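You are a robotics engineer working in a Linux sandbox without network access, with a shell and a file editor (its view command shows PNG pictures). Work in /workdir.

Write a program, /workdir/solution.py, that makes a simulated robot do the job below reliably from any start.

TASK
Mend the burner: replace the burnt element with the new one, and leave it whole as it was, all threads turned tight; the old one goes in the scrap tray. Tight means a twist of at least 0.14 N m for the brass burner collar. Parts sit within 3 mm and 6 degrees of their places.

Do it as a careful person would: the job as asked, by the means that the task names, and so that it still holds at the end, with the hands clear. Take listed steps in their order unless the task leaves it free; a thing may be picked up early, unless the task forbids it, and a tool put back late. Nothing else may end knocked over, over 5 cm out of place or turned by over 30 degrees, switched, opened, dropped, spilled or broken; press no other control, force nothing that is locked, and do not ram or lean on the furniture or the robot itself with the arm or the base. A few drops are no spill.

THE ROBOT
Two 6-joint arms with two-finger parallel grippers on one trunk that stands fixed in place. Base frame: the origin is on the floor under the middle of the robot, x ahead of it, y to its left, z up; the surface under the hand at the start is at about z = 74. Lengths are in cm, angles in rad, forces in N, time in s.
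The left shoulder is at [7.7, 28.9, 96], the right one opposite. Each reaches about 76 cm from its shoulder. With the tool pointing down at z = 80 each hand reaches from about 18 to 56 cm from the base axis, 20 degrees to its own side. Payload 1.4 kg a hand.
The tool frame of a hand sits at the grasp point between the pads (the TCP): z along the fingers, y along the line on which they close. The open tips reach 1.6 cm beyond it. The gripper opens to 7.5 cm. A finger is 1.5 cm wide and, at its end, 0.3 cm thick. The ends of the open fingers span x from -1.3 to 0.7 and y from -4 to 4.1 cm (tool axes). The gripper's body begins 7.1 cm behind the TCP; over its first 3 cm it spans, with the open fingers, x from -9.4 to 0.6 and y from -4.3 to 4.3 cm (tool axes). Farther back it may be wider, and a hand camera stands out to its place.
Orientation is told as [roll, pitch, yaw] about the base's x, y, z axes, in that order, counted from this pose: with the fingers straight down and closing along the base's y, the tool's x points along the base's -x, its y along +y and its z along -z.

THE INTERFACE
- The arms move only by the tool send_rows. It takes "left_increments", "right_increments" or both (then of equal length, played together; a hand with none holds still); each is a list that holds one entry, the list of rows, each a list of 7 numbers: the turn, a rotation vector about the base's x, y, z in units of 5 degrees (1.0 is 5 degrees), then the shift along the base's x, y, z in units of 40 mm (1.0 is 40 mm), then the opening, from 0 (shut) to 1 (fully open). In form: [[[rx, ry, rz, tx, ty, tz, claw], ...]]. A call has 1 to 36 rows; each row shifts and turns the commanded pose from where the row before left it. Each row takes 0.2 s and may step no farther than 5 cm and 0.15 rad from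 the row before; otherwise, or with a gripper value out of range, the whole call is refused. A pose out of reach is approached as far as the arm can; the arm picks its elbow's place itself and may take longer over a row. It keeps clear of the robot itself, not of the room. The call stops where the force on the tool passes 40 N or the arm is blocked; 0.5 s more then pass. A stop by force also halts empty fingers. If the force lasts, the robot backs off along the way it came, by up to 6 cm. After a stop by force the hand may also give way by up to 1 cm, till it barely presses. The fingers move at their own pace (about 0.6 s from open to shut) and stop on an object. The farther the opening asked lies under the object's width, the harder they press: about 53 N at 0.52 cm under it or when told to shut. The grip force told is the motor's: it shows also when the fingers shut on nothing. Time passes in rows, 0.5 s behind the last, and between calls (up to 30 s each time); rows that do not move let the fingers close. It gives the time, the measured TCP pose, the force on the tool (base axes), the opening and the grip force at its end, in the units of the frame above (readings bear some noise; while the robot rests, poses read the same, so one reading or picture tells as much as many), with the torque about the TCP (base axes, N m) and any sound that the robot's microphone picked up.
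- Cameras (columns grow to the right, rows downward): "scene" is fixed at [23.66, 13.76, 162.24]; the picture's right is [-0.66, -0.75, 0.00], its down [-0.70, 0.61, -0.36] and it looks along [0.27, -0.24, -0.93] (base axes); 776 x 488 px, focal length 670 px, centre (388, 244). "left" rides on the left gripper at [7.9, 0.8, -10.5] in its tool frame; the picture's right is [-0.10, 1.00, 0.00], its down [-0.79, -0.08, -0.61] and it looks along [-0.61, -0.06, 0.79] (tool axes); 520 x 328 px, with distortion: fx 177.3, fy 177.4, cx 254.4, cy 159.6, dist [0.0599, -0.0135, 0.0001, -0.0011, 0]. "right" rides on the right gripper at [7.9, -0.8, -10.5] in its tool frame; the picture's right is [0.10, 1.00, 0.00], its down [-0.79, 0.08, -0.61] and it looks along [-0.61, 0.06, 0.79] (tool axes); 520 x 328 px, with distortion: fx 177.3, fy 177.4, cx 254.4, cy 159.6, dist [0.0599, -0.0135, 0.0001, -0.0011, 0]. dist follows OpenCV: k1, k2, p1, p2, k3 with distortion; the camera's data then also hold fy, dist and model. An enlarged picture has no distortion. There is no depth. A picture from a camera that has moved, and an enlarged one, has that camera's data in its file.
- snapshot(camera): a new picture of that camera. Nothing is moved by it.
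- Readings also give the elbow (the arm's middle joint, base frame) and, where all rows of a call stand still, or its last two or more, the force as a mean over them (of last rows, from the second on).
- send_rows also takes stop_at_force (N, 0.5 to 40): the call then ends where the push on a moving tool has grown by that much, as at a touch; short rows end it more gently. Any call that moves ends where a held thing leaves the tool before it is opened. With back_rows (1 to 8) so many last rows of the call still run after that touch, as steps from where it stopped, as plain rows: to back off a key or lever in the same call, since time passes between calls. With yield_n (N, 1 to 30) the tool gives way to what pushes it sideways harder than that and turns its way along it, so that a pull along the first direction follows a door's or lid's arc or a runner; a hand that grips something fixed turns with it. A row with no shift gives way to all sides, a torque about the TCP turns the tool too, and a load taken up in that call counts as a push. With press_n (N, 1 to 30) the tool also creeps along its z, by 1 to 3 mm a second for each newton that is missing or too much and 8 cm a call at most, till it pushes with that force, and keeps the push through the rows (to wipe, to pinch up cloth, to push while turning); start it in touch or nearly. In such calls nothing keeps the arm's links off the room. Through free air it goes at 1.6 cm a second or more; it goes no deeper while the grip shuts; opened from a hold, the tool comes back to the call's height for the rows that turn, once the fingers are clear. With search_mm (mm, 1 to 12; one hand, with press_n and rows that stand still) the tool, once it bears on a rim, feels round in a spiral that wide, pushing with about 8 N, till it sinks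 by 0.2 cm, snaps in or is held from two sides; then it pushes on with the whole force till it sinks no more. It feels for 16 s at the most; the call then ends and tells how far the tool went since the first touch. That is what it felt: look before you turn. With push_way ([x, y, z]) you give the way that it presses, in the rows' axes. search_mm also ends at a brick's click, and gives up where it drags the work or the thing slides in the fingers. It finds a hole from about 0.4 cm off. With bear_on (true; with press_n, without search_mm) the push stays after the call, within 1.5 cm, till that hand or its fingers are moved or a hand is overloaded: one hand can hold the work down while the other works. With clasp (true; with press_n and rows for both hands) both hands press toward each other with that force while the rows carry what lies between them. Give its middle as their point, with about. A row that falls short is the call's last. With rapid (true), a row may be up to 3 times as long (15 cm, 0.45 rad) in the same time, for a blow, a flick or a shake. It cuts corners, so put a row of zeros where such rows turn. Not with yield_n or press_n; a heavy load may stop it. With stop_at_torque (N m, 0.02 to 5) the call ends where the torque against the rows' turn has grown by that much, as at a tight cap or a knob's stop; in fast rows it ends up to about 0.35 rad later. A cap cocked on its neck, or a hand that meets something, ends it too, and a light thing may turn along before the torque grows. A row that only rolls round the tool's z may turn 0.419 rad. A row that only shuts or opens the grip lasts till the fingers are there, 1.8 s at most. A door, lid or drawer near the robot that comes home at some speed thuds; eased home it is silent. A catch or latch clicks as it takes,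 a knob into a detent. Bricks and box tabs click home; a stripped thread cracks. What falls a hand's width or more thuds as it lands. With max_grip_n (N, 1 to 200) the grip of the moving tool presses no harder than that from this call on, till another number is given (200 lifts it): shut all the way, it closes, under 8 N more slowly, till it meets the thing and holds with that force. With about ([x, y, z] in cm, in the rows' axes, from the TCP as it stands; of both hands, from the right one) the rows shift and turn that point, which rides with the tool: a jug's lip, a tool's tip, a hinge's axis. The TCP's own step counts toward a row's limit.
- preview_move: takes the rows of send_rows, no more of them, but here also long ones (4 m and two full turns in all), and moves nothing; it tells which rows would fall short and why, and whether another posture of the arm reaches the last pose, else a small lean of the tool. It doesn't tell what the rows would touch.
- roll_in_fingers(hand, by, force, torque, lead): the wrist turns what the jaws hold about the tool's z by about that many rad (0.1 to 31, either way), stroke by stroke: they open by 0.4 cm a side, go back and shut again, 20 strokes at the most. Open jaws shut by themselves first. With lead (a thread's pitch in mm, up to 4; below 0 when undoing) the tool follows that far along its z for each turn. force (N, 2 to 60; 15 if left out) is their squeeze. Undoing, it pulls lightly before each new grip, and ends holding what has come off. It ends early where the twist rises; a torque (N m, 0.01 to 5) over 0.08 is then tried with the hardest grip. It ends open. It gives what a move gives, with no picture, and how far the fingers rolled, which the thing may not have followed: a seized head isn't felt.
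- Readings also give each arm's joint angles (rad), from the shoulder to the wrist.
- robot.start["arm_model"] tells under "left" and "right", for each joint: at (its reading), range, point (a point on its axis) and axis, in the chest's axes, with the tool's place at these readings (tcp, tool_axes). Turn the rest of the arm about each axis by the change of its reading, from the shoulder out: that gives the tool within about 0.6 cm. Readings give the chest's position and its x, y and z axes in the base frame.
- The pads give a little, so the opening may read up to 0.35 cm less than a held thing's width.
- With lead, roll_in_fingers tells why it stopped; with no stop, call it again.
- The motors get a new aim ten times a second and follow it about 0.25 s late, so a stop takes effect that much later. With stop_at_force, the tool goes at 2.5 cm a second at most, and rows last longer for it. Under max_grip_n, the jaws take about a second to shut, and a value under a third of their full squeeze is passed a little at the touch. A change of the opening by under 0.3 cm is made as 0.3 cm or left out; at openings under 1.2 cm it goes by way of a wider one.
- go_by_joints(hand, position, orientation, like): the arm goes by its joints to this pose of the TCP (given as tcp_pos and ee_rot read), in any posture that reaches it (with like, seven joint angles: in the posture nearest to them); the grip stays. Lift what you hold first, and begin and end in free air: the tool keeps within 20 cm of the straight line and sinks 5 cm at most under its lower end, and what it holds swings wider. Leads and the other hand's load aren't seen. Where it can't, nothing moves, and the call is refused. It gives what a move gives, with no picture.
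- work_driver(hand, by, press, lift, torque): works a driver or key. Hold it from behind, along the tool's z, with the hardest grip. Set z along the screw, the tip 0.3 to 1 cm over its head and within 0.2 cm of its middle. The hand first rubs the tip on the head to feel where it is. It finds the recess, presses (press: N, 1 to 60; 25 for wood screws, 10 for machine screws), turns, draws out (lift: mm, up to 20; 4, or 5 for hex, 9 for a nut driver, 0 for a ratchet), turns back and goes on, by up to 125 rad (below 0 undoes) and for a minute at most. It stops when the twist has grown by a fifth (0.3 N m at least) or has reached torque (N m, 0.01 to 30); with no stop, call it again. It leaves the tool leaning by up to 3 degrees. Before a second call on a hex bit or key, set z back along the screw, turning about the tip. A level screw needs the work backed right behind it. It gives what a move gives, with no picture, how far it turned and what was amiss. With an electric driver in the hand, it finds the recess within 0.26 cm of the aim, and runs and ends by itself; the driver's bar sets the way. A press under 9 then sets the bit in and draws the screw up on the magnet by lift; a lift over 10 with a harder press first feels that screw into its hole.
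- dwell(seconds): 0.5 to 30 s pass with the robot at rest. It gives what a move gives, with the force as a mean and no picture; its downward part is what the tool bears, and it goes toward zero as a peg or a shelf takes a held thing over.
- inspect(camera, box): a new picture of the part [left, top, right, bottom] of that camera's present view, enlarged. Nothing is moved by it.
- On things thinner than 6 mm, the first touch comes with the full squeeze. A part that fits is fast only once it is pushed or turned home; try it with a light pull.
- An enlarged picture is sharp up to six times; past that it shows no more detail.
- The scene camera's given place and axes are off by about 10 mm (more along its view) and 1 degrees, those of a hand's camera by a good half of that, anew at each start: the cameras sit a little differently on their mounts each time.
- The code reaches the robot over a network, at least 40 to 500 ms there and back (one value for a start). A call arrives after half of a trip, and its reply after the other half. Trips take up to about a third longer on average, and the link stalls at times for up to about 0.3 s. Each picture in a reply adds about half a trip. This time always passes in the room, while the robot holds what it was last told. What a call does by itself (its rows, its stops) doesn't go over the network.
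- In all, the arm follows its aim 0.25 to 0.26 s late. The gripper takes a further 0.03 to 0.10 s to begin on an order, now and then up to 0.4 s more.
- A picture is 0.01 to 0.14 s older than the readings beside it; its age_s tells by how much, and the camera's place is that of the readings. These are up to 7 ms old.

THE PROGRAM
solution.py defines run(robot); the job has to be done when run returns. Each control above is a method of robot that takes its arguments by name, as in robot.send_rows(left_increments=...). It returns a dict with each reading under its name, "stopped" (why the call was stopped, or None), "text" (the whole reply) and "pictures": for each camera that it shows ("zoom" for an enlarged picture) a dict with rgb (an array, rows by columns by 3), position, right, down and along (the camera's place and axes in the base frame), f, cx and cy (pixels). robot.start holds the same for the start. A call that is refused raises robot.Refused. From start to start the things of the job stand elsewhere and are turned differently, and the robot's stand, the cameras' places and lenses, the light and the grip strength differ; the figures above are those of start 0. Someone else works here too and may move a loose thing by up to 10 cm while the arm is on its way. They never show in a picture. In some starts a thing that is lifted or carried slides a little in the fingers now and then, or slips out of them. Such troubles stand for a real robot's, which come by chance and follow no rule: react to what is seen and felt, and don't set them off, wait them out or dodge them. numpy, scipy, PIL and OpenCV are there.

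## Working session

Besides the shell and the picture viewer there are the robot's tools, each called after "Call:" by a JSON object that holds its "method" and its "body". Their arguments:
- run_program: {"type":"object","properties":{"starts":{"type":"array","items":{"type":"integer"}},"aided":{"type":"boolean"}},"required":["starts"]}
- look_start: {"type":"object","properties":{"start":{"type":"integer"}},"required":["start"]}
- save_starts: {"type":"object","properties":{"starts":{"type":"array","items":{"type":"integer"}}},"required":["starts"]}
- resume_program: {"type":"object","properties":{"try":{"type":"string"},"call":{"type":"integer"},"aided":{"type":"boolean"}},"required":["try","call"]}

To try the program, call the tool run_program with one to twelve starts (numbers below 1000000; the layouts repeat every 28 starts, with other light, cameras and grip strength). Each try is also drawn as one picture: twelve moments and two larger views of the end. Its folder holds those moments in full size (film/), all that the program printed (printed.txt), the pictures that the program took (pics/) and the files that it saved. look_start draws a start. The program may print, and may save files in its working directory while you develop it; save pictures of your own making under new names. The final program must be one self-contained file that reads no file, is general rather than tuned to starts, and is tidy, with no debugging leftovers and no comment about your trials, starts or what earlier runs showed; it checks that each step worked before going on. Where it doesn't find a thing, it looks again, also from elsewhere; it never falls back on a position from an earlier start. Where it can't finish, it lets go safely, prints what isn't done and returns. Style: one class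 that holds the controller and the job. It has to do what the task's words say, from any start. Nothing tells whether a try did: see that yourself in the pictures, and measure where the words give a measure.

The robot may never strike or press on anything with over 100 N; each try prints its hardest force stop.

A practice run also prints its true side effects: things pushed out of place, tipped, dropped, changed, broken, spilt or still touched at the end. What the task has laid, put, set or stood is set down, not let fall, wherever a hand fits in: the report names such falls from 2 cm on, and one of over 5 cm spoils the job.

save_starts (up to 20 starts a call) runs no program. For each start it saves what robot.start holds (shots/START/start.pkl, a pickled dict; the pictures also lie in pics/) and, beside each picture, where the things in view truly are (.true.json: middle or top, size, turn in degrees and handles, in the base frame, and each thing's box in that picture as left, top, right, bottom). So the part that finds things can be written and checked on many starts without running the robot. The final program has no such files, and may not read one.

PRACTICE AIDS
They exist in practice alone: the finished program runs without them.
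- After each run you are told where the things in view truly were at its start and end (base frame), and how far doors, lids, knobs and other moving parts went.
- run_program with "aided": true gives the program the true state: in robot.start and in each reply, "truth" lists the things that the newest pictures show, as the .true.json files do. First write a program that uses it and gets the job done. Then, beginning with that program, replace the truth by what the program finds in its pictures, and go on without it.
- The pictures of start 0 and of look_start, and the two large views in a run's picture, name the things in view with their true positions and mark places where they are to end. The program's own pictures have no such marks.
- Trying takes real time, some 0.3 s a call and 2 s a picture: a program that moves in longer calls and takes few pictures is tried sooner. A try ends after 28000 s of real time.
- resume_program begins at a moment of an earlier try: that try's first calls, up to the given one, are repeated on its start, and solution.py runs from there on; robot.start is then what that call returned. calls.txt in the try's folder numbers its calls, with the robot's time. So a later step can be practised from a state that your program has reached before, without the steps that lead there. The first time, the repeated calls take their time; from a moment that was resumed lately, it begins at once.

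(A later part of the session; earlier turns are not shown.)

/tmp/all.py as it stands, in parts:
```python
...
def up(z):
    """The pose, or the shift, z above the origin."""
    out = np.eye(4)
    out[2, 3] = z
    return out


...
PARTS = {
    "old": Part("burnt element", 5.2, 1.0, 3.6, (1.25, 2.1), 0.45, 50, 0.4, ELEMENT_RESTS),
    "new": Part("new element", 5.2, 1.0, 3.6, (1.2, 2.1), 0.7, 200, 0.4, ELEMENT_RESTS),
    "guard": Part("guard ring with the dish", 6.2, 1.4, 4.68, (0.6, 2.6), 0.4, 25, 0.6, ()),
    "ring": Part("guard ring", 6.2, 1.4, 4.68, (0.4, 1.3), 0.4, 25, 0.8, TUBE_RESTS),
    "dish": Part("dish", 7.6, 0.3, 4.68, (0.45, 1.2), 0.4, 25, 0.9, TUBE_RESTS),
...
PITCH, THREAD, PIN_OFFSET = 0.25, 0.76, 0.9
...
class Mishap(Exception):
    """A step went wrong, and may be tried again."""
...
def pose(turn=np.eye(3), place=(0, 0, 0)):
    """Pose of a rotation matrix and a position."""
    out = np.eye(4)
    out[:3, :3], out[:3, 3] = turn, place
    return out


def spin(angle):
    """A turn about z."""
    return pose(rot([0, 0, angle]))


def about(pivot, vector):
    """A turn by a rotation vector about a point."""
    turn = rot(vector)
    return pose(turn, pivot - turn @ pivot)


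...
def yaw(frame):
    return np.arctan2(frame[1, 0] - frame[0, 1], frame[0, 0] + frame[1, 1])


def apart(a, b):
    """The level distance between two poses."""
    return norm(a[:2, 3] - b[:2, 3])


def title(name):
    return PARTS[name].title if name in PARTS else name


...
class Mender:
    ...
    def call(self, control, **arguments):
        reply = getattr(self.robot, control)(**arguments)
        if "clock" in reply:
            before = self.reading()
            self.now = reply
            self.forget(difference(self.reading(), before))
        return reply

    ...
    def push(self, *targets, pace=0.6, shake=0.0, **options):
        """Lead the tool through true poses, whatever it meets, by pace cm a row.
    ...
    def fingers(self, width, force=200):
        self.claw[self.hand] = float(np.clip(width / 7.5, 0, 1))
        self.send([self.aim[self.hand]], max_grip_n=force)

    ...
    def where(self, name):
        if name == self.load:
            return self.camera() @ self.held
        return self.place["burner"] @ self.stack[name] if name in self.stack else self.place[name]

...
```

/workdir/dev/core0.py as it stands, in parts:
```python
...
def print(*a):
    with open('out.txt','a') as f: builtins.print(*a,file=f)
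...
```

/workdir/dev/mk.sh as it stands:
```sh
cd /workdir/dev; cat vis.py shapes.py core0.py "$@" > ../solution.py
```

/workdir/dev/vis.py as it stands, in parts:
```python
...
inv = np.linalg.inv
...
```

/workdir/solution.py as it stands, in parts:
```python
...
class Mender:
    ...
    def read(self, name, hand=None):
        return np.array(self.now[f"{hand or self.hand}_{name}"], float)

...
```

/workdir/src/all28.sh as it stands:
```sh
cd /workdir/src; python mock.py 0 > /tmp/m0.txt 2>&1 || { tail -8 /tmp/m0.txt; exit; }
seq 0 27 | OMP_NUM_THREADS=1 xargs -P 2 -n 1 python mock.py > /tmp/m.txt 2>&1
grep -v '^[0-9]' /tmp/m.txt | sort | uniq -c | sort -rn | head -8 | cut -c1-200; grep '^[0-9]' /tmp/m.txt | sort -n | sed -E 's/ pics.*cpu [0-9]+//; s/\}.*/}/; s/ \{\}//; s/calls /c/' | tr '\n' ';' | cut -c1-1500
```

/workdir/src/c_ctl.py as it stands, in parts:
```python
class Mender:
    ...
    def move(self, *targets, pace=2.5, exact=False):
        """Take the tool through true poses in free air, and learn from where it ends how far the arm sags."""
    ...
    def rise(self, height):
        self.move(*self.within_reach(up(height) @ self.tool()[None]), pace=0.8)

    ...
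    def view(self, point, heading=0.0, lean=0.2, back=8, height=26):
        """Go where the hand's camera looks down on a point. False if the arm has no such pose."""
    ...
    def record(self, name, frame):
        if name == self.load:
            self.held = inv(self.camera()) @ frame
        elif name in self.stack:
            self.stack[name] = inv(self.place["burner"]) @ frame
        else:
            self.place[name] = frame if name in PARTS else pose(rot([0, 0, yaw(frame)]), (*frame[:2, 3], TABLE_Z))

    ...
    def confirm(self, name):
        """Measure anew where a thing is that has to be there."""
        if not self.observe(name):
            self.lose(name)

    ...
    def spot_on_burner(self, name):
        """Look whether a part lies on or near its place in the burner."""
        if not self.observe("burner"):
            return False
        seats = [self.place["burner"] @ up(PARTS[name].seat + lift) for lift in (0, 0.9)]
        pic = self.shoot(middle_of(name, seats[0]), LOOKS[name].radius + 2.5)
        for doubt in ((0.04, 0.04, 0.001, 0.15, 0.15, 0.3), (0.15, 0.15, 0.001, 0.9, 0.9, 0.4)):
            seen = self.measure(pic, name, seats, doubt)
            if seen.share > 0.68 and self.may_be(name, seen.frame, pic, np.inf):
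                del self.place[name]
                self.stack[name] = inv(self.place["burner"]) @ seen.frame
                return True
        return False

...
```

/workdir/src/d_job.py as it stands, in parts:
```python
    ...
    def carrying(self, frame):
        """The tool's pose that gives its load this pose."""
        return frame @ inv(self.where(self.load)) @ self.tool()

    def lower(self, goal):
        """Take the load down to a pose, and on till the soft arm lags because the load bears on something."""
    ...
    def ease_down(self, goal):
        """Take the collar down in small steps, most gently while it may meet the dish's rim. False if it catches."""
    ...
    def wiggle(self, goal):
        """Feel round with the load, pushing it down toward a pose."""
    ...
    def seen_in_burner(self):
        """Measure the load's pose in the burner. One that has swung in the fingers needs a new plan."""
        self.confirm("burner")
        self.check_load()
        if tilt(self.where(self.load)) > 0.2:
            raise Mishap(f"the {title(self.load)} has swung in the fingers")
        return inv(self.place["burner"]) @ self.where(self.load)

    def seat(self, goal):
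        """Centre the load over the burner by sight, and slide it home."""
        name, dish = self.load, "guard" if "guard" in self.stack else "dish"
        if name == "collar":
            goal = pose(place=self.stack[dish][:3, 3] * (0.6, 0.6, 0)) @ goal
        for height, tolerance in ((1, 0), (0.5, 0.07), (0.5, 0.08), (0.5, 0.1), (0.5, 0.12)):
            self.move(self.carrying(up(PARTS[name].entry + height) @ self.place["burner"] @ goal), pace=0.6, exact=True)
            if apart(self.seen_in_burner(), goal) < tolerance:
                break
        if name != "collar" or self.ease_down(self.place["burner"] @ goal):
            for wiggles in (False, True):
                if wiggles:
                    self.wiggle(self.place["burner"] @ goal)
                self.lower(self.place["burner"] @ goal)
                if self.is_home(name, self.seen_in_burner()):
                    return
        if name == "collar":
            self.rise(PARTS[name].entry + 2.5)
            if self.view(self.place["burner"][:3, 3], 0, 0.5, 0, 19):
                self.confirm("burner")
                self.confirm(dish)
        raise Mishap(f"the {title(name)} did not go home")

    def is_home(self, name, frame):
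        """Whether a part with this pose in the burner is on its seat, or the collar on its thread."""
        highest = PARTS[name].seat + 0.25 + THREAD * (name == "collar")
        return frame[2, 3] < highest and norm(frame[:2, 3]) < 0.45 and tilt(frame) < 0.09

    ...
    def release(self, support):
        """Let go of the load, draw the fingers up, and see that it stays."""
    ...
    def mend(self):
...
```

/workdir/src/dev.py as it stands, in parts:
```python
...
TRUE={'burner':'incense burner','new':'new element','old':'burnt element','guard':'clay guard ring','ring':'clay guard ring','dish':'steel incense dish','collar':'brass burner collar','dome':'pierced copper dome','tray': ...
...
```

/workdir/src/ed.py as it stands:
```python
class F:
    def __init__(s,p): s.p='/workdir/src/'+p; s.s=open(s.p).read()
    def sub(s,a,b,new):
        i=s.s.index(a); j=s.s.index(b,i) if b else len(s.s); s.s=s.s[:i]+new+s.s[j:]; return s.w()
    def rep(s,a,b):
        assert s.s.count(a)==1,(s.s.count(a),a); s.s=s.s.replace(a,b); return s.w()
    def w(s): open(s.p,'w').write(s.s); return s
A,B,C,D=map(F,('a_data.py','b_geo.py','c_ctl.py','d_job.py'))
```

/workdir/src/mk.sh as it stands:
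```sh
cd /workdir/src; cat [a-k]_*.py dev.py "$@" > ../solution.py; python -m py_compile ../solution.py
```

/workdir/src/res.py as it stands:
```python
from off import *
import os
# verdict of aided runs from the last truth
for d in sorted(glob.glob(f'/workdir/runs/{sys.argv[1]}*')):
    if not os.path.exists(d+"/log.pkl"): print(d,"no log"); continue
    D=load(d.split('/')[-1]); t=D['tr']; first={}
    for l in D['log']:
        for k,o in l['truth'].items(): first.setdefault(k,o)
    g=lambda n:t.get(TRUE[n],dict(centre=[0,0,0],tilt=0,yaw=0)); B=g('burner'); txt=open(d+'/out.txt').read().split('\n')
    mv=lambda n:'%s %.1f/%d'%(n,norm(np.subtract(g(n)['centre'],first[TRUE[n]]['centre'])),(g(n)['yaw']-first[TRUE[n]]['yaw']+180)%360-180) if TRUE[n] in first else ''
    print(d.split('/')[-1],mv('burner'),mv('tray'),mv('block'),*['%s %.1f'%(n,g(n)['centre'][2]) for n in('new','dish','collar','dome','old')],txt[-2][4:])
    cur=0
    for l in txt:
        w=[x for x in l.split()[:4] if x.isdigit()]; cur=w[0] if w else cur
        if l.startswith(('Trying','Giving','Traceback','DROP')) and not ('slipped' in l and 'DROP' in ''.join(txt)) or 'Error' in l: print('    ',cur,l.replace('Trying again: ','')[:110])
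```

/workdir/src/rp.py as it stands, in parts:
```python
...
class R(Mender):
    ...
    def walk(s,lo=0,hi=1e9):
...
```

Call:
{"method": "resume_program", "body": {"try": "044_start106", "call": 289, "aided": true}}

```text
start 106: the program ran to its end; ended at 537 s after 13 calls; force stops 0; side effects: none; picture: runs/045_start106/film.png
truly, at the start (base frame, cm): incense burner middle [47.3, -13.1, 77.1], turned -88.0 degrees; new element middle [42.9, -24.0, 75.2], turned -78.0 degrees; pierced copper dome middle [47.3, -13.1, 86.5], turned -88.0 degrees; brass burner collar middle [47.3, -13.1, 81.7], turned -88.0 degrees; scrap tray top [47.3, 8.0, 74.4], turned -90.0 degrees; spares block middle [47.3, -36.5, 74.8], turned -90.0 degrees; scrap tray middle [47.3, 8.0, 75.1], turned -90.0 degrees; pink mailer right inner wall middle [43.1, 35.1, 74.1], turned to 0.0 degrees (shut 90.0, open 0.0); leaflet middle [70.6, -12.4, 87.3], turned -77.0 degrees; kohl pencil box middle [55.3, 27.5, 74.8], turned -93.0 degrees; pink mailer right wall top middle [43.1, 38.5, 74.1], turned to 0.0 degrees (shut 90.0, open 0.0); pink mailer right front ear middle [34.4, 43.0, 74.1], turned to -0.0 degrees (shut 90.0, open 0.0)
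truly, at the end (base frame, cm): incense burner middle [47.3, -13.2, 77.1], turned -88.0 degrees; new element middle [47.4, -13.2, 80.4], turned -87.0 degrees; steel incense dish middle [47.3, -13.3, 82.4], turned -87.0 degrees; pierced copper dome middle [37.8, -3.8, 76.9], turned -73.0 degrees; brass burner collar middle [47.3, -13.2, 82.5], turned 167.0 degrees; burnt element middle [47.9, 8.4, 75.6], turned -89.0 degrees; scrap tray top [47.3, 8.0, 74.4], turned -90.0 degrees; leaflet middle [70.6, -12.4, 87.3], turned -77.0 degrees; scrap tray middle [47.3, 8.0, 75.1], turned -90.0 degrees; spares block middle [47.3, -36.5, 74.8], turned -90.0 degrees; pink mailer right front ear middle [34.4, 43.0, 74.1], turned to -0.0 degrees (shut 90.0, open 0.0); pink mailer right inner wall middle [43.1, 35.1, 74.1], turned to 0.0 degrees (shut 90.0, open 0.0); pink mailer right wall top middle [43.1, 38.5, 74.1], turned to 0.0 degrees (shut 90.0, open 0.0); pink mailer right outer wall middle [43.1, 42.0, 74.1], turned to -0.0 degrees (shut 90.0, open 0.0); pink mailer front wall middle [34.3, 55.0, 74.1], turned to 0.0 degrees (shut 90.0, open 0.0); pink mailer right back ear middle [51.8, 43.0, 74.1], turned to 0.0 degrees (shut 90.0, open 0.0)
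truly, parts that move: pink mailer right inner wall turns from 90 (shut) to 0 (open) degrees: 0 at the start, 0 to 0 on the way, 0 at the end; pink mailer right wall top turns from 90 (shut) to 0 (open) degrees: 0 at the start, 0 to 0 on the way, 0 at the end; pink mailer right front ear turns from 90 (shut) to 0 (open) degrees: -0 at the start, -0 to -0 on the way, -0 at the end; pink mailer right outer wall turns from 90 (shut) to 0 (open) degrees: -0 at the start, -0 to -0 on the way, -0 at the end; pink mailer front wall turns from 90 (shut) to 0 (open) degrees: 0 at the start, 0 to 0 on the way, 0 at the end; pink mailer right back ear turns from 90 (shut) to 0 (open) degrees: 0 at the start, 0 to 0 on the way, 0 at the end; pink mailer back wall turns from 90 (shut) to 0 (open) degrees: -0 at the start, -0 to -0 on the way, -0 at the end; pink mailer right lid wing turns from 90 (shut) to 0 (open) degrees: 0 at the start, 0 to 0 on the way, 0 at the end
```

```bash
cd /workdir/src && cut -c1-160 ../runs/045_start106/out.txt | tail -40
```

```text
   mv 290  [ 45.4 -13.7  85. ] miss [-0.    0.01 -0.35] 0.003 sag [-0.01 -0.14 -0.18] [-0.8, -0.2, -0.7]
   mv 291  [ 45.4 -13.6  85. ] miss [ 0.04 -0.03 -0.58] 0.009 sag [-0.01 -0.14 -0.18] [-1.2, -0.2, 1.2]
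   mv 292  [ 45.5 -13.6  84.9] miss [-0.09 -0.08 -0.84] 0.016 sag [-0.01 -0.14 -0.18] [-1.7, 0.1, 1.7]
   mv 293  [ 46.  -13.6  84.7] miss [-0.57 -0.11 -0.88] 0.037 sag [-0.01 -0.14 -0.18] [-1.8, -0.4, 2.4]
   mv 294  [ 45.9 -13.4  84.7] miss [-0.52 -0.27 -1.21] 0.038 sag [-0.01 -0.14 -0.18] [2.5, 1.1, 3.5]
ease False
   mv 295 ~ [ 46.  -13.5  84.7] miss [-0.59 -0.18 -1.2 ] 0.037 sag [-0.01 -0.14 -0.18] [1.3, 0.1, 3.1]
   obs 296 burner  0.94  [ 45.63 -13.56  74.01] t0.1 y2 true [47.3, -13.1, 77.1] t0 y-88 err [-1.66 -0.46  0.01]
   obs 297 collar H 0.81  [ 46.43 -13.39  81.96] t2.2 y2 true [47.9, -13.0, 84.5] t2 y174 err [-1.57 -0.42  0.  ]
home False
   mv 298  [ 46.  -13.4  84.8] miss [ 0.   -0.09 -0.2 ] 0.005 sag [-0.01 -0.14 -0.18] [6.2, 2.2, -0.6]
   mv 300  [ 46.2 -13.5  91.4] miss [-0.14  0.05 -0.14] 0.001 sag [-0.01 -0.14 -0.18] [-2.3, -1.0, -1.7]
   obs 301 burner  0.76  [ 45.67 -13.59  74.01] t0.1 y2 true [47.3, -13.2, 77.1] t0 y-88 err [-1.62 -0.39  0.01]
   obs 302 collar S 0.18 FAIL [ 46.46 -13.42  81.96] t2.2 y2 true [47.3, -13.2, 82.5] t0 y167 err [-0.93 -0.25  2.01]
Traceback (most recent call last):
  File "solution.py", line 1797, in run
    try: job(b)
         ~~~^^^
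  File "solution.py", line 1805, in job
    b.lower(b.place['burner']@goal); print('home',b.is_home('collar',b.seen_in_burner())); b.release('burner'); b.mend()
                                                                                           ~~~~~~~~~^^^^^^^^^^
  File "solution.py", line 1501, in release
    self.confirm(name)
    ~~~~~~~~~~~~^^^^^^
  File "solution.py", line 1075, in confirm
    self.lose(name)
    ~~~~~~~~~^^^^^^
  File "solution.py", line 1070, in lose
    raise Mishap(f"the {title(name)} is not where it was")
<run_path>.Mishap: the collar is not where it was

END calls 302 clock 536.1 real 44 cpu 0
```

```bash
cd /workdir/src && echo "RESUME=('044_start106',289); LIMIT=900
def job(b):
    goal=up(PARTS['collar'].seat+THREAD)@spin(yaw(inv(b.place['burner'])@b.where('collar')))
    goal=pose(place=b.stack['guard'][:3,3]*(.5,.5,0))@goal
    def tell():
        r=b.call('snapshot',camera='scene'); b.call('snapshot',camera='right'); print([(n,b.tr[TRUE[n]]['centre'],b.tr[TRUE[n]]['tilt']) for n in ('dish','ring','collar','burner')], [o['name'] for o in r['truth']])
    tell()
    b.wiggle(b.place['burner']@goal); b.show('wiggled'); tell()
    b.lower(b.place['burner']@goal); print('home',b.is_home('collar',b.seen_in_burner())); tell()" > x9.py; sh mk.sh x9.py
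```

```text
(no output)
```

Call:
{"method": "resume_program", "body": {"try": "044_start106", "call": 289, "aided": true}}

```text
start 106: the program ran to its end; ended at 533 s after 10 calls; force stops 0; side effects: ib collar is still touched; picture: runs/046_start106/film.png
truly, at the start (base frame, cm): incense burner middle [47.3, -13.1, 77.1], turned -88.0 degrees; new element middle [42.9, -24.0, 75.2], turned -78.0 degrees; pierced copper dome middle [47.3, -13.1, 86.5], turned -88.0 degrees; brass burner collar middle [47.3, -13.1, 81.7], turned -88.0 degrees; scrap tray top [47.3, 8.0, 74.4], turned -90.0 degrees; spares block middle [47.3, -36.5, 74.8], turned -90.0 degrees; scrap tray middle [47.3, 8.0, 75.1], turned -90.0 degrees; pink mailer right inner wall middle [43.1, 35.1, 74.1], turned to 0.0 degrees (shut 90.0, open 0.0); leaflet middle [70.6, -12.4, 87.3], turned -77.0 degrees; kohl pencil box middle [55.3, 27.5, 74.8], turned -93.0 degrees; pink mailer right wall top middle [43.1, 38.5, 74.1], turned to 0.0 degrees (shut 90.0, open 0.0); pink mailer right front ear middle [34.4, 43.0, 74.1], turned to -0.0 degrees (shut 90.0, open 0.0)
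truly, at the end (base frame, cm): incense burner middle [47.3, -13.1, 77.1], turned -88.0 degrees; clay guard ring middle [47.3, -13.1, 81.1], turned -89.0 degrees; steel incense dish middle [47.8, -12.7, 83.1], turned -85.0 degrees; pierced copper dome middle [37.8, -3.8, 76.9], turned -73.0 degrees; brass burner collar middle [47.7, -12.8, 84.5], turned 175.0 degrees; burnt element middle [47.9, 8.4, 75.6], turned -89.0 degrees; scrap tray top [47.3, 8.0, 74.4], turned -90.0 degrees; leaflet middle [70.6, -12.4, 87.3], turned -77.0 degrees; scrap tray middle [47.3, 8.0, 75.1], turned -90.0 degrees; spares block middle [47.3, -36.5, 74.8], turned -90.0 degrees; pink mailer right front ear middle [34.4, 43.0, 74.1], turned to -0.0 degrees (shut 90.0, open 0.0); pink mailer right inner wall middle [43.1, 35.1, 74.1], turned to 0.0 degrees (shut 90.0, open 0.0); pink mailer right wall top middle [43.1, 38.5, 74.1], turned to 0.0 degrees (shut 90.0, open 0.0); pink mailer right outer wall middle [43.1, 42.0, 74.1], turned to -0.0 degrees (shut 90.0, open 0.0); pink mailer front wall middle [34.3, 55.0, 74.1], turned to 0.0 degrees (shut 90.0, open 0.0); pink mailer right back ear middle [51.8, 43.0, 74.1], turned to 0.0 degrees (shut 90.0, open 0.0)
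truly, parts that move: pink mailer right inner wall turns from 90 (shut) to 0 (open) degrees: 0 at the start, 0 to 0 on the way, 0 at the end; pink mailer right wall top turns from 90 (shut) to 0 (open) degrees: 0 at the start, 0 to 0 on the way, 0 at the end; pink mailer right front ear turns from 90 (shut) to 0 (open) degrees: -0 at the start, -0 to -0 on the way, -0 at the end; pink mailer right outer wall turns from 90 (shut) to 0 (open) degrees: -0 at the start, -0 to -0 on the way, -0 at the end; pink mailer front wall turns from 90 (shut) to 0 (open) degrees: 0 at the start, 0 to 0 on the way, 0 at the end; pink mailer right back ear turns from 90 (shut) to 0 (open) degrees: 0 at the start, 0 to 0 on the way, 0 at the end
```

```bash
cd /workdir/src && cut -c1-330 ../runs/046_start106/out.txt | tail -20
```

```text
[('dish', [47.5, -13.1, 82.4], 0), ('ring', [47.4, -13.1, 81.1], 0), ('collar', [47.3, -13.1, 84.8], 0), ('burner', [47.3, -13.1, 77.1], 0)] ['incense burner', 'clay guard ring', 'steel incense dish', 'pierced copper dome', 'brass burner collar', 'burnt element', 'scrap tray', 'leaflet', 'scrap tray', 'spares block', 'pink maile
wiggled 292 526.6 r [ 45.79 -13.4   84.74] F [-1.1, 0.2, -1.0] M [0.04, -0.02, 0.0] op 5.86 30.2
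[('dish', [47.8, -12.7, 83.1], 22), ('ring', [47.3, -13.1, 81.1], 0), ('collar', [47.7, -12.8, 84.5], 1), ('burner', [47.3, -13.1, 77.1], 0)] ['incense burner', 'clay guard ring', 'steel incense dish', 'pierced copper dome', 'brass burner collar', 'burnt element', 'scrap tray', 'leaflet', 'scrap tray', 'spares block', 'pink mail
   mv 295 ~ [ 45.8 -13.4  84.7] miss [-0.4  -0.24 -1.16] 0.028 sag [-0.01 -0.14 -0.18] [1.1, 1.2, 2.5]
   obs 296 burner  0.96  [ 45.65 -13.58  74.01] t0.1 y2 true [47.3, -13.1, 77.1] t0 y-88 err [-1.64 -0.48  0.01]
   obs 297 collar H 0.90  [ 46.17 -13.24  81.93] t1.6 y2 true [47.7, -12.8, 84.5] t2 y175 err [-1.6  -0.47 -0.02]
home False
[('dish', [47.8, -12.7, 83.1], 22), ('ring', [47.3, -13.1, 81.1], 0), ('collar', [47.7, -12.8, 84.5], 2), ('burner', [47.3, -13.1, 77.1], 0)] ['incense burner', 'clay guard ring', 'steel incense dish', 'pierced copper dome', 'brass burner collar', 'burnt element', 'scrap tray', 'leaflet', 'scrap tray', 'spares block', 'pink mail
END calls 299 clock 530.9 real 47 cpu 0
```

```bash
cd /workdir/src && grep -n "def ease_down" -A10 d_job.py && cat > x9.py <<'E'
RESUME=('044_start106',289); LIMIT=900
def job(b):
    goal=up(PARTS['collar'].seat+THREAD)@spin(yaw(inv(b.place['burner'])@b.where('collar')))
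    goal=pose(place=b.stack['guard'][:3,3]*(.5,.5,0))@goal
    def tell(tag):
        b.call('snapshot',camera='scene'); print(tag,[(n,b.tr[TRUE[n]]['centre'],b.tr[TRUE[n]]['tilt']) for n in ('dish','ring','collar','burner')])
    tool=b.carrying(b.place['burner']@goal)
    H=lambda:b.tool()[2,3]-tool[2,3]
    def down(t,to):
        for level in np.arange(H(),to,-.3)[1:]:
            b.push(up(level)@t,pace=.3)
            if H()>level+.38: return False
        return True
    for off in [(0,0),(-.15,0),(0,0),(.2,0),(0,0),(0,.2),(0,0),(0,-.2),(0,0),(-.25,0),(0,0)]:
        t=pose(place=(*off,0))@tool
        b.push(up(2.7)@t,pace=.3,shake=.5); tell('up %s'%(off,))
        tell('down %s'%down(t,1.4))
E
sh mk.sh x9.py
```

```text
253:    def ease_down(self, goal):
254-        """Take the collar down in small steps, most gently while it may meet the dish's rim. False if it catches."""
255-        tool = self.carrying(goal)
256-        for level in np.arange(self.tool()[2, 3] - tool[2, 3], 0.5, -0.3)[1:]:
257-            self.push(up(level) @ tool, pace=0.3)
258-            height = self.tool()[2, 3] - tool[2, 3]
259-            if height > level + (0.38 if height > PARTS["collar"].entry - 0.7 else 0.9):
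260-                return False
261-        return True
262-
263-    def wiggle(self, goal):
```

Call:
{"method": "resume_program", "body": {"try": "044_start106", "call": 289, "aided": true}}

```text
start 106: the program ran to its end; ended at 610 s after 70 calls; force stops 0; side effects: ib collar is still touched; picture: runs/047_start106/film.png
truly, at the start (base frame, cm): incense burner middle [47.3, -13.1, 77.1], turned -88.0 degrees; new element middle [42.9, -24.0, 75.2], turned -78.0 degrees; pierced copper dome middle [47.3, -13.1, 86.5], turned -88.0 degrees; brass burner collar middle [47.3, -13.1, 81.7], turned -88.0 degrees; scrap tray top [47.3, 8.0, 74.4], turned -90.0 degrees; spares block middle [47.3, -36.5, 74.8], turned -90.0 degrees; scrap tray middle [47.3, 8.0, 75.1], turned -90.0 degrees; pink mailer right inner wall middle [43.1, 35.1, 74.1], turned to 0.0 degrees (shut 90.0, open 0.0); leaflet middle [70.6, -12.4, 87.3], turned -77.0 degrees; kohl pencil box middle [55.3, 27.5, 74.8], turned -93.0 degrees; pink mailer right wall top middle [43.1, 38.5, 74.1], turned to 0.0 degrees (shut 90.0, open 0.0); pink mailer right front ear middle [34.4, 43.0, 74.1], turned to -0.0 degrees (shut 90.0, open 0.0)
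truly, at the end (base frame, cm): incense burner middle [47.3, -13.1, 77.1], turned -88.0 degrees; clay guard ring middle [47.3, -13.1, 81.1], turned -85.0 degrees; steel incense dish middle [47.3, -13.1, 82.4], turned -85.0 degrees; pierced copper dome middle [37.8, -3.8, 76.9], turned -73.0 degrees; brass burner collar middle [47.2, -13.1, 84.3], turned 174.0 degrees; burnt element middle [47.9, 8.4, 75.6], turned -89.0 degrees; scrap tray top [47.3, 8.0, 74.4], turned -90.0 degrees; leaflet middle [70.6, -12.4, 87.3], turned -77.0 degrees; scrap tray middle [47.3, 8.0, 75.1], turned -90.0 degrees; spares block middle [47.3, -36.5, 74.8], turned -90.0 degrees; pink mailer right front ear middle [34.4, 43.0, 74.1], turned to -0.0 degrees (shut 90.0, open 0.0); pink mailer right inner wall middle [43.1, 35.1, 74.1], turned to 0.0 degrees (shut 90.0, open 0.0); pink mailer right wall top middle [43.1, 38.5, 74.1], turned to 0.0 degrees (shut 90.0, open 0.0); pink mailer right outer wall middle [43.1, 42.0, 74.1], turned to -0.0 degrees (shut 90.0, open 0.0); pink mailer front wall middle [34.3, 55.0, 74.1], turned to 0.0 degrees (shut 90.0, open 0.0); pink mailer right back ear middle [51.8, 43.0, 74.1], turned to 0.0 degrees (shut 90.0, open 0.0)
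truly, parts that move: pink mailer right inner wall turns from 90 (shut) to 0 (open) degrees: 0 at the start, 0 to 0 on the way, 0 at the end; pink mailer right wall top turns from 90 (shut) to 0 (open) degrees: 0 at the start, 0 to 0 on the way, 0 at the end; pink mailer right front ear turns from 90 (shut) to 0 (open) degrees: -0 at the start, -0 to -0 on the way, -0 at the end; pink mailer right outer wall turns from 90 (shut) to 0 (open) degrees: -0 at the start, -0 to -0 on the way, -0 at the end; pink mailer front wall turns from 90 (shut) to 0 (open) degrees: 0 at the start, 0 to 0 on the way, 0 at the end; pink mailer right back ear turns from 90 (shut) to 0 (open) degrees: 0 at the start, 0 to 0 on the way, 0 at the end
```

```bash
cd /workdir/src && grep -E '^(up|down|Trace|END)' ../runs/047_start106/out.txt | sed "s/[][()',]//g" | cut -c1-140
```

```text
up 0 0 dish 47.5 -13.0 83.0 0 ring 47.4 -13.1 81.1 0 collar 47.3 -13.1 85.4 0 burner 47.3 -13.1 77.1 0
down False dish 47.5 -13.1 82.4 0 ring 47.4 -13.1 81.1 0 collar 47.3 -13.1 84.8 0 burner 47.3 -13.1 77.1 0
up -0.15 0 dish 47.3 -13.1 82.7 1 ring 47.3 -13.1 81.1 0 collar 47.1 -13.2 85.2 0 burner 47.3 -13.1 77.1 0
down False dish 47.4 -13.0 82.4 0 ring 47.3 -13.1 81.1 0 collar 47.2 -13.1 84.8 0 burner 47.3 -13.1 77.1 0
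up 0 0 dish 47.4 -12.9 82.6 0 ring 47.3 -13.1 81.1 0 collar 47.2 -13.1 85.1 0 burner 47.3 -13.1 77.1 0
down False dish 47.7 -12.9 82.7 8 ring 47.5 -13.1 81.4 8 collar 47.5 -12.9 84.7 1 burner 47.3 -13.1 77.1 0
up 0.2 0 dish 47.7 -13.0 82.6 4 ring 47.4 -13.1 81.1 0 collar 47.5 -13.1 85.2 0 burner 47.3 -13.1 77.1 0
down False dish 48.0 -12.9 83.1 21 ring 47.4 -13.1 81.1 0 collar 47.8 -13.0 84.5 1 burner 47.3 -13.1 77.1 0
up 0 0 dish 47.4 -13.1 82.5 0 ring 47.4 -13.1 81.1 0 collar 47.2 -13.2 85.0 0 burner 47.3 -13.1 77.1 0
down False dish 47.6 -13.1 82.5 3 ring 47.4 -13.1 81.2 3 collar 47.4 -13.1 84.7 0 burner 47.3 -13.1 77.1 0
up 0 0.2 dish 47.4 -12.9 82.6 3 ring 47.4 -13.0 81.1 0 collar 47.2 -13.0 85.1 0 burner 47.3 -13.1 77.1 0
down False dish 47.5 -12.9 82.4 1 ring 47.4 -13.0 81.1 1 collar 47.2 -12.9 84.8 0 burner 47.3 -13.1 77.1 0
up 0 0 dish 47.4 -13.1 82.6 5 ring 47.3 -13.1 81.1 0 collar 47.1 -13.1 85.1 0 burner 47.3 -13.1 77.1 0
down False dish 47.4 -13.0 82.4 1 ring 47.3 -13.1 81.1 0 collar 47.2 -13.1 84.7 0 burner 47.3 -13.1 77.1 0
up 0 -0.2 dish 47.6 -13.1 82.9 0 ring 47.3 -13.1 81.1 0 collar 47.4 -13.2 85.3 0 burner 47.3 -13.1 77.1 0
down False dish 47.7 -13.1 82.9 14 ring 47.3 -13.1 81.1 0 collar 47.5 -13.2 84.6 1 burner 47.3 -13.1 77.1 0
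up 0 0 dish 47.4 -13.0 82.6 6 ring 47.3 -13.1 81.1 0 collar 47.1 -13.1 85.2 0 burner 47.3 -13.1 77.1 0
down False dish 47.7 -12.9 82.9 11 ring 47.3 -13.1 81.1 0 collar 47.5 -12.9 84.8 1 burner 47.3 -13.1 77.1 0
up -0.25 0 dish 47.2 -13.0 82.7 4 ring 47.3 -13.1 81.1 0 collar 47.0 -13.1 85.3 0 burner 47.3 -13.1 77.1 0
down False dish 47.7 -12.9 82.7 10 ring 47.4 -13.1 81.4 10 collar 47.5 -12.9 84.6 2 burner 47.3 -13.1 77.1 0
up 0 0 dish 47.4 -13.0 82.4 0 ring 47.3 -13.1 81.1 0 collar 47.1 -13.1 85.1 0 burner 47.3 -13.1 77.1 0
down True dish 47.3 -13.1 82.4 0 ring 47.3 -13.1 81.1 0 collar 47.2 -13.1 84.3 0 burner 47.3 -13.1 77.1 0
END calls 359 clock 609.7 real 248 cpu 1
```

```bash
cd /workdir/src && cat > x9.py <<'E'
RESUME=('044_start106',289); LIMIT=900
def job(b):
    def tell(tag):
        b.call('snapshot',camera='scene'); print(tag,[(n,b.tr[TRUE[n]]['centre'],b.tr[TRUE[n]]['tilt'],b.tr[TRUE[n]]['yaw']) for n in ('dish','ring','collar')])
    tell('up start')
    t=b.tool()
    for a in (.25,-.25,0):
        b.push(up(-.3)@about(b.where('collar')[:3,3],(0,0,a))@t,pace=.3); tell('up turn %s'%a)
    b.load=None
    b.fingers(6.4); tell('up open')
E
sh mk.sh x9.py
```

```text
(no output)
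```

Call:
{"method": "resume_program", "body": {"try": "044_start106", "call": 289, "aided": true}}

```text
start 106: the program ran to its end; ended at 526 s after 9 calls; force stops 0; side effects: none; picture: runs/048_start106/film.png
truly, at the start (base frame, cm): incense burner middle [47.3, -13.1, 77.1], turned -88.0 degrees; new element middle [42.9, -24.0, 75.2], turned -78.0 degrees; pierced copper dome middle [47.3, -13.1, 86.5], turned -88.0 degrees; brass burner collar middle [47.3, -13.1, 81.7], turned -88.0 degrees; scrap tray top [47.3, 8.0, 74.4], turned -90.0 degrees; spares block middle [47.3, -36.5, 74.8], turned -90.0 degrees; scrap tray middle [47.3, 8.0, 75.1], turned -90.0 degrees; pink mailer right inner wall middle [43.1, 35.1, 74.1], turned to 0.0 degrees (shut 90.0, open 0.0); leaflet middle [70.6, -12.4, 87.3], turned -77.0 degrees; kohl pencil box middle [55.3, 27.5, 74.8], turned -93.0 degrees; pink mailer right wall top middle [43.1, 38.5, 74.1], turned to 0.0 degrees (shut 90.0, open 0.0); pink mailer right front ear middle [34.4, 43.0, 74.1], turned to -0.0 degrees (shut 90.0, open 0.0)
truly, at the end (base frame, cm): incense burner middle [47.3, -13.1, 77.1], turned -88.0 degrees; clay guard ring middle [47.3, -13.1, 81.1], turned -89.0 degrees; steel incense dish middle [47.3, -13.2, 82.4], turned -90.0 degrees; pierced copper dome middle [37.8, -3.8, 76.9], turned -73.0 degrees; brass burner collar middle [47.3, -13.1, 82.5], turned 170.0 degrees; burnt element middle [47.9, 8.4, 75.6], turned -89.0 degrees; scrap tray top [47.3, 8.0, 74.4], turned -90.0 degrees; leaflet middle [70.6, -12.4, 87.3], turned -77.0 degrees; scrap tray middle [47.3, 8.0, 75.1], turned -90.0 degrees; spares block middle [47.3, -36.5, 74.8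], turned -90.0 degrees; pink mailer right front ear middle [34.4, 43.0, 74.1], turned to -0.0 degrees (shut 90.0, open 0.0); pink mailer right inner wall middle [43.1, 35.1, 74.1], turned to 0.0 degrees (shut 90.0, open 0.0); pink mailer right wall top middle [43.1, 38.5, 74.1], turned to 0.0 degrees (shut 90.0, open 0.0); pink mailer right outer wall middle [43.1, 42.0, 74.1], turned to -0.0 degrees (shut 90.0, open 0.0); pink mailer front wall middle [34.3, 55.0, 74.1], turned to 0.0 degrees (shut 90.0, open 0.0); pink mailer right back ear middle [51.8, 43.0, 74.1], turned to 0.0 degrees (shut 90.0, open 0.0)
truly, parts that move: pink mailer right inner wall turns from 90 (shut) to 0 (open) degrees: 0 at the start, 0 to 0 on the way, 0 at the end; pink mailer right wall top turns from 90 (shut) to 0 (open) degrees: 0 at the start, 0 to 0 on the way, 0 at the end; pink mailer right front ear turns from 90 (shut) to 0 (open) degrees: -0 at the start, -0 to -0 on the way, -0 at the end; pink mailer right outer wall turns from 90 (shut) to 0 (open) degrees: -0 at the start, -0 to -0 on the way, -0 at the end; pink mailer front wall turns from 90 (shut) to 0 (open) degrees: 0 at the start, 0 to 0 on the way, 0 at the end; pink mailer right back ear turns from 90 (shut) to 0 (open) degrees: 0 at the start, 0 to 0 on the way, 0 at the end
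```

```bash
cd /workdir/src && cat ../runs/048_start106/out.txt | sed "s/[][()',]//g" | cut -c1-140
```

```text
up start dish 47.5 -13.1 82.4 0 -86.0 ring 47.4 -13.1 81.1 0 -86.0 collar 47.3 -13.1 84.8 0 174.0
   mv 291   45.4 -13.8  85.  miss  0.01  0.09 -0.36 0.006 sag -0.01 -0.14 -0.18 -0.8 -0.2 -1.1
up turn 0.25 dish 47.5 -13.1 82.4 1 -73.0 ring 47.4 -13.1 81.1 0 -86.0 collar 47.3 -13.3 84.8 0 -172.0
   mv 293   45.4 -13.5  85.  miss  0.02 -0.07 -0.36 0.004 sag -0.01 -0.14 -0.18 0.8 0.5 0.6
up turn -0.25 dish 47.5 -12.9 82.4 2 -98.0 ring 47.4 -13.0 81.1 1 -88.0 collar 47.2 -12.9 84.8 0 161.0
   mv 295   45.4 -13.7  85.  miss -0.04  0.06 -0.34 0.010 sag -0.01 -0.14 -0.18 -2.1 -0.1 0.4
up turn 0 dish 47.5 -13.1 82.5 3 -87.0 ring 47.4 -13.1 81.1 1 -87.0 collar 47.3 -13.2 84.8 1 174.0
up open dish 47.3 -13.2 82.4 0 -90.0 ring 47.3 -13.1 81.1 0 -89.0 collar 47.3 -13.1 82.5 0 170.0
END calls 298 clock 525.2 real 21 cpu 0
```

```bash
cd /workdir/src && cat > e1.py <<'E'
from ed import *
D.sub('''    def ease_down''','''    def wiggle''','''    def ease_down(self, goal):
        """Take the collar down in small steps, so that it cannot press on the dish. False if it sticks round it."""
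        tool, entry = self.carrying(goal), PARTS["collar"].entry
        for level in np.arange(self.tool()[2, 3] - tool[2, 3], 0.5, -0.3)[1:]:
            self.push(up(level) @ tool, pace=0.3)
            height = self.tool()[2, 3] - tool[2, 3]
            if level + 0.38 < height < entry - 0.5:
                return False
            if level + 0.38 < height:
                self.rise(entry + 2.5)
                if self.view(goal[:3, 3], 0, 0.5, 0, 19):
                    self.confirm("burner")
                    self.confirm("guard" if "guard" in self.stack else "dish")
                raise Mishap("the collar caught on the dish's rim")
        return True

''')
D.sub('''    def seat(self''','''    def is_home''','''    def seat(self, goal):
        """Centre the load over the burner by sight, and slide it home."""
        name = self.load
        if name == "collar":
            goal = pose(place=self.stack.get("guard", self.stack.get("dish"))[:3, 3] * (0.7, 0.7, 0)) @ goal
        for height, tolerance in ((1, 0), (0.5, 0.07), (0.5, 0.08), (0.5, 0.1), (0.5, 0.12)):
            self.move(self.carrying(up(PARTS[name].entry + height) @ self.place["burner"] @ goal), pace=0.6, exact=True)
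            if apart(self.seen_in_burner(), goal) < tolerance:
                break
        if name == "collar" and not self.ease_down(self.place["burner"] @ goal):
            return self.record(name, self.place["burner"] @ goal)  # it slides there as the grip opens
        for wiggles in (False, True):
            if wiggles:
                self.wiggle(self.place["burner"] @ goal)
            self.lower(self.place["burner"] @ goal)
            if self.is_home(name, self.seen_in_burner()):
                return
        raise Mishap(f"the {title(name)} did not go home")

''')
C.rep("for lift in (0, 0.9)]","for lift in np.arange(0, 1 + PARTS[name].entry, 0.9)]")
E
python e1.py; grep -n "np.arange(0, 1 + PARTS" -B3 -A9 c_ctl.py; awk 'length>120{print FILENAME": "FNR}' [a-k]_*.py
```

```text
509-        """Look whether a part lies on or near its place in the burner."""
510-        if not self.observe("burner"):
511-            return False
512:        seats = [self.place["burner"] @ up(PARTS[name].seat + lift) for lift in np.arange(0, 1 + PARTS[name].entry, 0.9)]
513-        pic = self.shoot(middle_of(name, seats[0]), LOOKS[name].radius + 2.5)
514-        for doubt in ((0.04, 0.04, 0.001, 0.15, 0.15, 0.3), (0.15, 0.15, 0.001, 0.9, 0.9, 0.4)):
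515-            seen = self.measure(pic, name, seats, doubt)
516-            if seen.share > 0.68 and self.may_be(name, seen.frame, pic, np.inf):
517-                del self.place[name]
518-                self.stack[name] = inv(self.place["burner"]) @ seen.frame
519-                return True
520-        return False
521-
c_ctl.py: 512
```

```bash
cd /workdir/src && cat > e1.py <<'E'
from ed import *
C.rep('''        seats = [self.place["burner"] @ up(PARTS[name].seat + lift) for lift in np.arange(0, 1 + PARTS[name].entry, 0.9)]
''','''        lifts = np.arange(0, PARTS[name].entry + 0.7, 0.9)
        seats = [self.place["burner"] @ up(PARTS[name].seat + lift) for lift in lifts]
''')
E
python e1.py; cat > x9.py <<'E'
RESUME=('044_start106',289); LIMIT=900
def job(b):
    goal=up(PARTS['collar'].seat+THREAD)@spin(yaw(inv(b.place['burner'])@b.where('collar')))
    goal=pose(place=b.stack['guard'][:3,3]*(.7,.7,0))@goal
    print('ease',b.ease_down(b.place['burner']@goal))
    b.record('collar',b.place['burner']@goal); b.release('burner'); b.mend()
E
sh mk.sh x9.py
```

```text
(no output)
```

Call:
{"method": "resume_program", "body": {"try": "044_start106", "call": 289, "aided": true}}

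```text
start 106: the program ran to its end; ended at 780 s after 142 calls; force stops 0; side effects: none; picture: runs/049_start106/film.png
truly, at the start (base frame, cm): incense burner middle [47.3, -13.1, 77.1], turned -88.0 degrees; new element middle [42.9, -24.0, 75.2], turned -78.0 degrees; pierced copper dome middle [47.3, -13.1, 86.5], turned -88.0 degrees; brass burner collar middle [47.3, -13.1, 81.7], turned -88.0 degrees; scrap tray top [47.3, 8.0, 74.4], turned -90.0 degrees; spares block middle [47.3, -36.5, 74.8], turned -90.0 degrees; scrap tray middle [47.3, 8.0, 75.1], turned -90.0 degrees; pink mailer right inner wall middle [43.1, 35.1, 74.1], turned to 0.0 degrees (shut 90.0, open 0.0); leaflet middle [70.6, -12.4, 87.3], turned -77.0 degrees; kohl pencil box middle [55.3, 27.5, 74.8], turned -93.0 degrees; pink mailer right wall top middle [43.1, 38.5, 74.1], turned to 0.0 degrees (shut 90.0, open 0.0); pink mailer right front ear middle [34.4, 43.0, 74.1], turned to -0.0 degrees (shut 90.0, open 0.0)
truly, at the end (base frame, cm): incense burner middle [47.3, -13.1, 77.1], turned -88.0 degrees; clay guard ring middle [47.4, -13.1, 81.1], turned -86.0 degrees; pierced copper dome middle [47.3, -13.1, 86.5], turned -86.0 degrees; brass burner collar middle [47.3, -13.1, 81.7], turned 174.0 degrees; burnt element middle [47.9, 8.4, 75.6], turned -89.0 degrees; scrap tray top [47.3, 8.0, 74.4], turned -90.0 degrees; pink mailer right front ear middle [34.4, 43.0, 74.1], turned to -0.0 degrees (shut 90.0, open 0.0); pink mailer right inner wall middle [43.1, 35.1, 74.1], turned to 0.0 degrees (shut 90.0, open 0.0); spares block middle [47.3, -36.5, 74.8], turned -90.0 degrees; pink mailer right wall top middle [43.1, 38.5, 74.1], turned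 to 0.0 degrees (shut 90.0, open 0.0); pink mailer right outer wall middle [43.1, 42.0, 74.1], turned to -0.0 degrees (shut 90.0, open 0.0); pink mailer front wall middle [34.3, 55.0, 74.1], turned to 0.0 degrees (shut 90.0, open 0.0); pink mailer right back ear middle [51.8, 43.0, 74.1], turned to 0.0 degrees (shut 90.0, open 0.0); kohl pencil box middle [55.3, 27.5, 74.8], turned -93.0 degrees; pink mailer middle [43.1, 55.0, 74.1], turned -90.0 degrees; pink mailer back wall middle [51.9, 55.0, 74.1], turned to -0.0 degrees (shut 90.0, open 0.0)
truly, parts that move: pink mailer right inner wall turns from 90 (shut) to 0 (open) degrees: 0 at the start, 0 to 0 on the way, 0 at the end; pink mailer right wall top turns from 90 (shut) to 0 (open) degrees: 0 at the start, 0 to 0 on the way, 0 at the end; pink mailer right front ear turns from 90 (shut) to 0 (open) degrees: -0 at the start, -0 to -0 on the way, -0 at the end; pink mailer right outer wall turns from 90 (shut) to 0 (open) degrees: -0 at the start, -0 to -0 on the way, -0 at the end; pink mailer front wall turns from 90 (shut) to 0 (open) degrees: 0 at the start, 0 to 0 on the way, 0 at the end; pink mailer right back ear turns from 90 (shut) to 0 (open) degrees: 0 at the start, 0 to 0 on the way, 0 at the end; pink mailer back wall turns from 90 (shut) to 0 (open) degrees: -0 at the start, -0 to -0 on the way, -0 at the end
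```

```bash
cd /workdir/src && head -12 ../runs/049_start106/out.txt | cut -c1-140; python res.py 049 | cut -c1-200
```

```text
   mv 290  [ 45.4 -13.7  85. ] miss [ 0.02  0.01 -0.34] 0.002 sag [-0.01 -0.14 -0.18] [-2.0, -0.5, -0.9]
   mv 291  [ 45.4 -13.6  85. ] miss [ 0.04 -0.03 -0.6 ] 0.004 sag [-0.01 -0.14 -0.18] [0.6, 0.5, 1.5]
ease False
   mv 292  [ 45.4 -13.6  85.1] miss [ 0.02 -0.03 -0.2 ] 0.002 sag [-0.01 -0.14 -0.18] [1.2, 1.4, 0.0]
   mv 294  [ 45.6 -13.5  91.6] miss [-0.12 -0.01 -0.15] 0.003 sag [-0.01 -0.14 -0.18] [1.4, -0.1, 0.2]
   obs 295 burner  0.94  [ 45.65 -13.55  74.01] t0.1 y2 true [47.3, -13.1, 77.1] t0 y-88 err [-1.65 -0.45  0.01]
   obs 296 collar S 0.86  [ 45.7  -13.52  79.88] t0.1 y2 true [47.3, -13.1, 82.5] t0 y174 err [-1.6  -0.43 -0.07]
   mv 297  [ 45.7 -13.8  90.3] miss [-0.09 -0.06 -0.27] 0.007 sag [-0.04 -0.14 -0.23] [-1.1, -0.4, 1.1]
   mv 298 ~ [ 45.7 -13.9  90. ] miss [-0.07 -0.   -0.02] 0.003 sag [-0.06 -0.15 -0.29] [-2.7, -0.3, -0.2]
   obs 299 burner  0.95  [ 45.6  -13.43  74.01] t0.1 y2 true [47.3, -13.1, 77.1] t0 y-88 err [-1.7  -0.33  0.01]
   mv 300 ~ [ 45.5 -13.7  82.9] miss [ 0.13 -0.05 -0.08] 0.004 sag [-0.13 -0.16 -0.32] [-1.8, 0.2, 0.2]
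   obs 301 burner  0.92  [ 45.54 -13.43  74.01] t0.1 y2 true [47.3, -13.1, 77.1] t0 y-88 err [-1.75 -0.33  0.01]
049_start106 burner 0.0/0 tray 0.0/0 block 0.0/0 new 80.4 dish 82.4 collar 81.7 dome 86.5 old 75.6 calls 431 clock 780.0 real 465 cpu 5
```

```bash
cd /workdir/src && sh all28.sh 2>&1 | head -3 | cut -c1-120; echo; cat [a-k]_*.py > ../solution.py && python - <<'E'
import ast,re,collections
s=open('/workdir/solution.py').read(); t=ast.parse(s)
w=collections.Counter(re.findall(r'[A-Za-z_]\w*',s))
defs=[n.name for n in ast.walk(t) if isinstance(n,(ast.FunctionDef,ast.ClassDef))]+[n.id for n in ast.walk(t) if isinstance(n,ast.Name) and isinstance(n.ctx,ast.Store)]+[a.asname or a.name for n in ast.walk(t) if isinstance(n,(ast.Import,ast.ImportFrom)) for a in n.names]
print('unused',[d for d in set(defs) if w[d]<2])
for f in ast.walk(t):
    if isinstance(f,ast.FunctionDef):
        st={n.id for n in ast.walk(f) if isinstance(n,ast.Name) and isinstance(n.ctx,ast.Store)}|{a.arg for a in f.args.args}; ld={n.id for n in ast.walk(f) if isinstance(n,ast.Name) and isinstance(n.ctx,ast.Load)}
        if st-ld-{'_','self'}: print(f.name,st-ld-{'_','self'})
print(len(s.split('\n')),'lines; max',max(map(len,s.split('\n'))),[l for l in s.split('\n') if re.search(r'open\(|truth|pickle|print\(',l)])
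E
sed -n 1,100p b_geo.py
```

```text
     28 The burner is mended.
0 t733 c239;1 t730 c239;2 t730 c239;3 t724 c239;4 t727 c239;5 t733 c239;6 t725 c239;7 t740 c239;8 t733 c239;9 t772 c246;

unused ['__init__']
1729 lines; max 120 ['                print(f"Trying again: {mishap}.")', '            print("The burner is mended.")', '            print(f"Giving up: {trouble}. Not done: {\'; \'.join(left)}.")']
# ---------------------------------------------------------------------------------------------- geometry

def rot(vector):
    """Rotation matrix of a rotation vector."""
    return cv2.Rodrigues(np.array(vector, float))[0]


def pose(turn=np.eye(3), place=(0, 0, 0)):
    """Pose of a rotation matrix and a position."""
    out = np.eye(4)
    out[:3, :3], out[:3, 3] = turn, place
    return out


def spin(angle):
    """A turn about z."""
    return pose(rot([0, 0, angle]))


def about(pivot, vector):
    """A turn by a rotation vector about a point."""
    turn = rot(vector)
    return pose(turn, pivot - turn @ pivot)


def attitude(heading, lean):
    """The tool's axes with the fingers leaning from straight down toward a heading."""
    return rot([0, 0, heading]) @ rot([0, np.pi - lean, 0])


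def square_up(axes):
    """The rotation matrix nearest to three rounded axes."""
    u, _, v = np.linalg.svd(np.array(axes, float).T)
    return u @ v


def nudged(frame, step):
    """The pose turned about its own origin by step[:3] and shifted by step[3:]."""
    return pose(rot(step[:3]) @ frame[:3, :3], frame[:3, 3] + step[3:])


def difference(a, b):
    """The step that nudges pose b onto pose a."""
    turn = Rotation.from_matrix(a[..., :3, :3] @ b[..., :3, :3].swapaxes(-1, -2))
    return np.concatenate([turn.as_rotvec(), a[..., :3, 3] - b[..., :3, 3]], -1)


def alike(a, b, turn, shift):
    step = difference(a, b)
    return (norm(step[..., :3], axis=-1) < turn) & (norm(step[..., 3:], axis=-1) < shift)


def apply(frame, points):
    return np.asarray(points, float) @ frame[:3, :3].T + frame[:3, 3]


def carried(frames, points):
    """The places of points on each of many poses."""
    return np.asarray(points, float) @ frames[:, :3, :3].swapaxes(1, 2) + frames[:, None, :3, 3]


def twists(axes, pivot):
    """The twists (columns) of unit turns about, and unit shifts along, three axes through a point."""
    return np.block([[axes, np.zeros((3, 3))], [np.cross(pivot, axes.T).T, axes]])


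def tilt(frame):
    return np.arccos(np.clip(frame[2, 2], -1, 1))


def yaw(frame):
    return np.arctan2(frame[1, 0] - frame[0, 1], frame[0, 0] + frame[1, 1])


def apart(a, b):
    """The level distance between two poses."""
    return norm(a[:2, 3] - b[:2, 3])


def title(name):
    return PARTS[name].title if name in PARTS else name


def extent(name, frame):
    """The lowest and the highest z of a thing."""
    rims = np.vstack([profile(shape)[0] + (0, at[2, 3]) for shape, at in BODIES[name]])
    middle, swing = frame[2, 3] + rims[:, 1] * frame[2, 2], rims[:, 0] * np.sin(tilt(frame))
    return (middle - swing).min(), (middle + swing).max()


def middle_of(name, frame):
    return apply(frame, (0, 0, np.mean(extent(name, up(0)))))


def lying(name, turn):
    """The pose of a thing, turned by a rotation vector, that lies on the plane z = 0 over the origin."""
    frame = pose(rot(turn))
    return pose(rot(turn), (*-middle_of(name, frame)[:2], -extent(name, frame)[0]))
```

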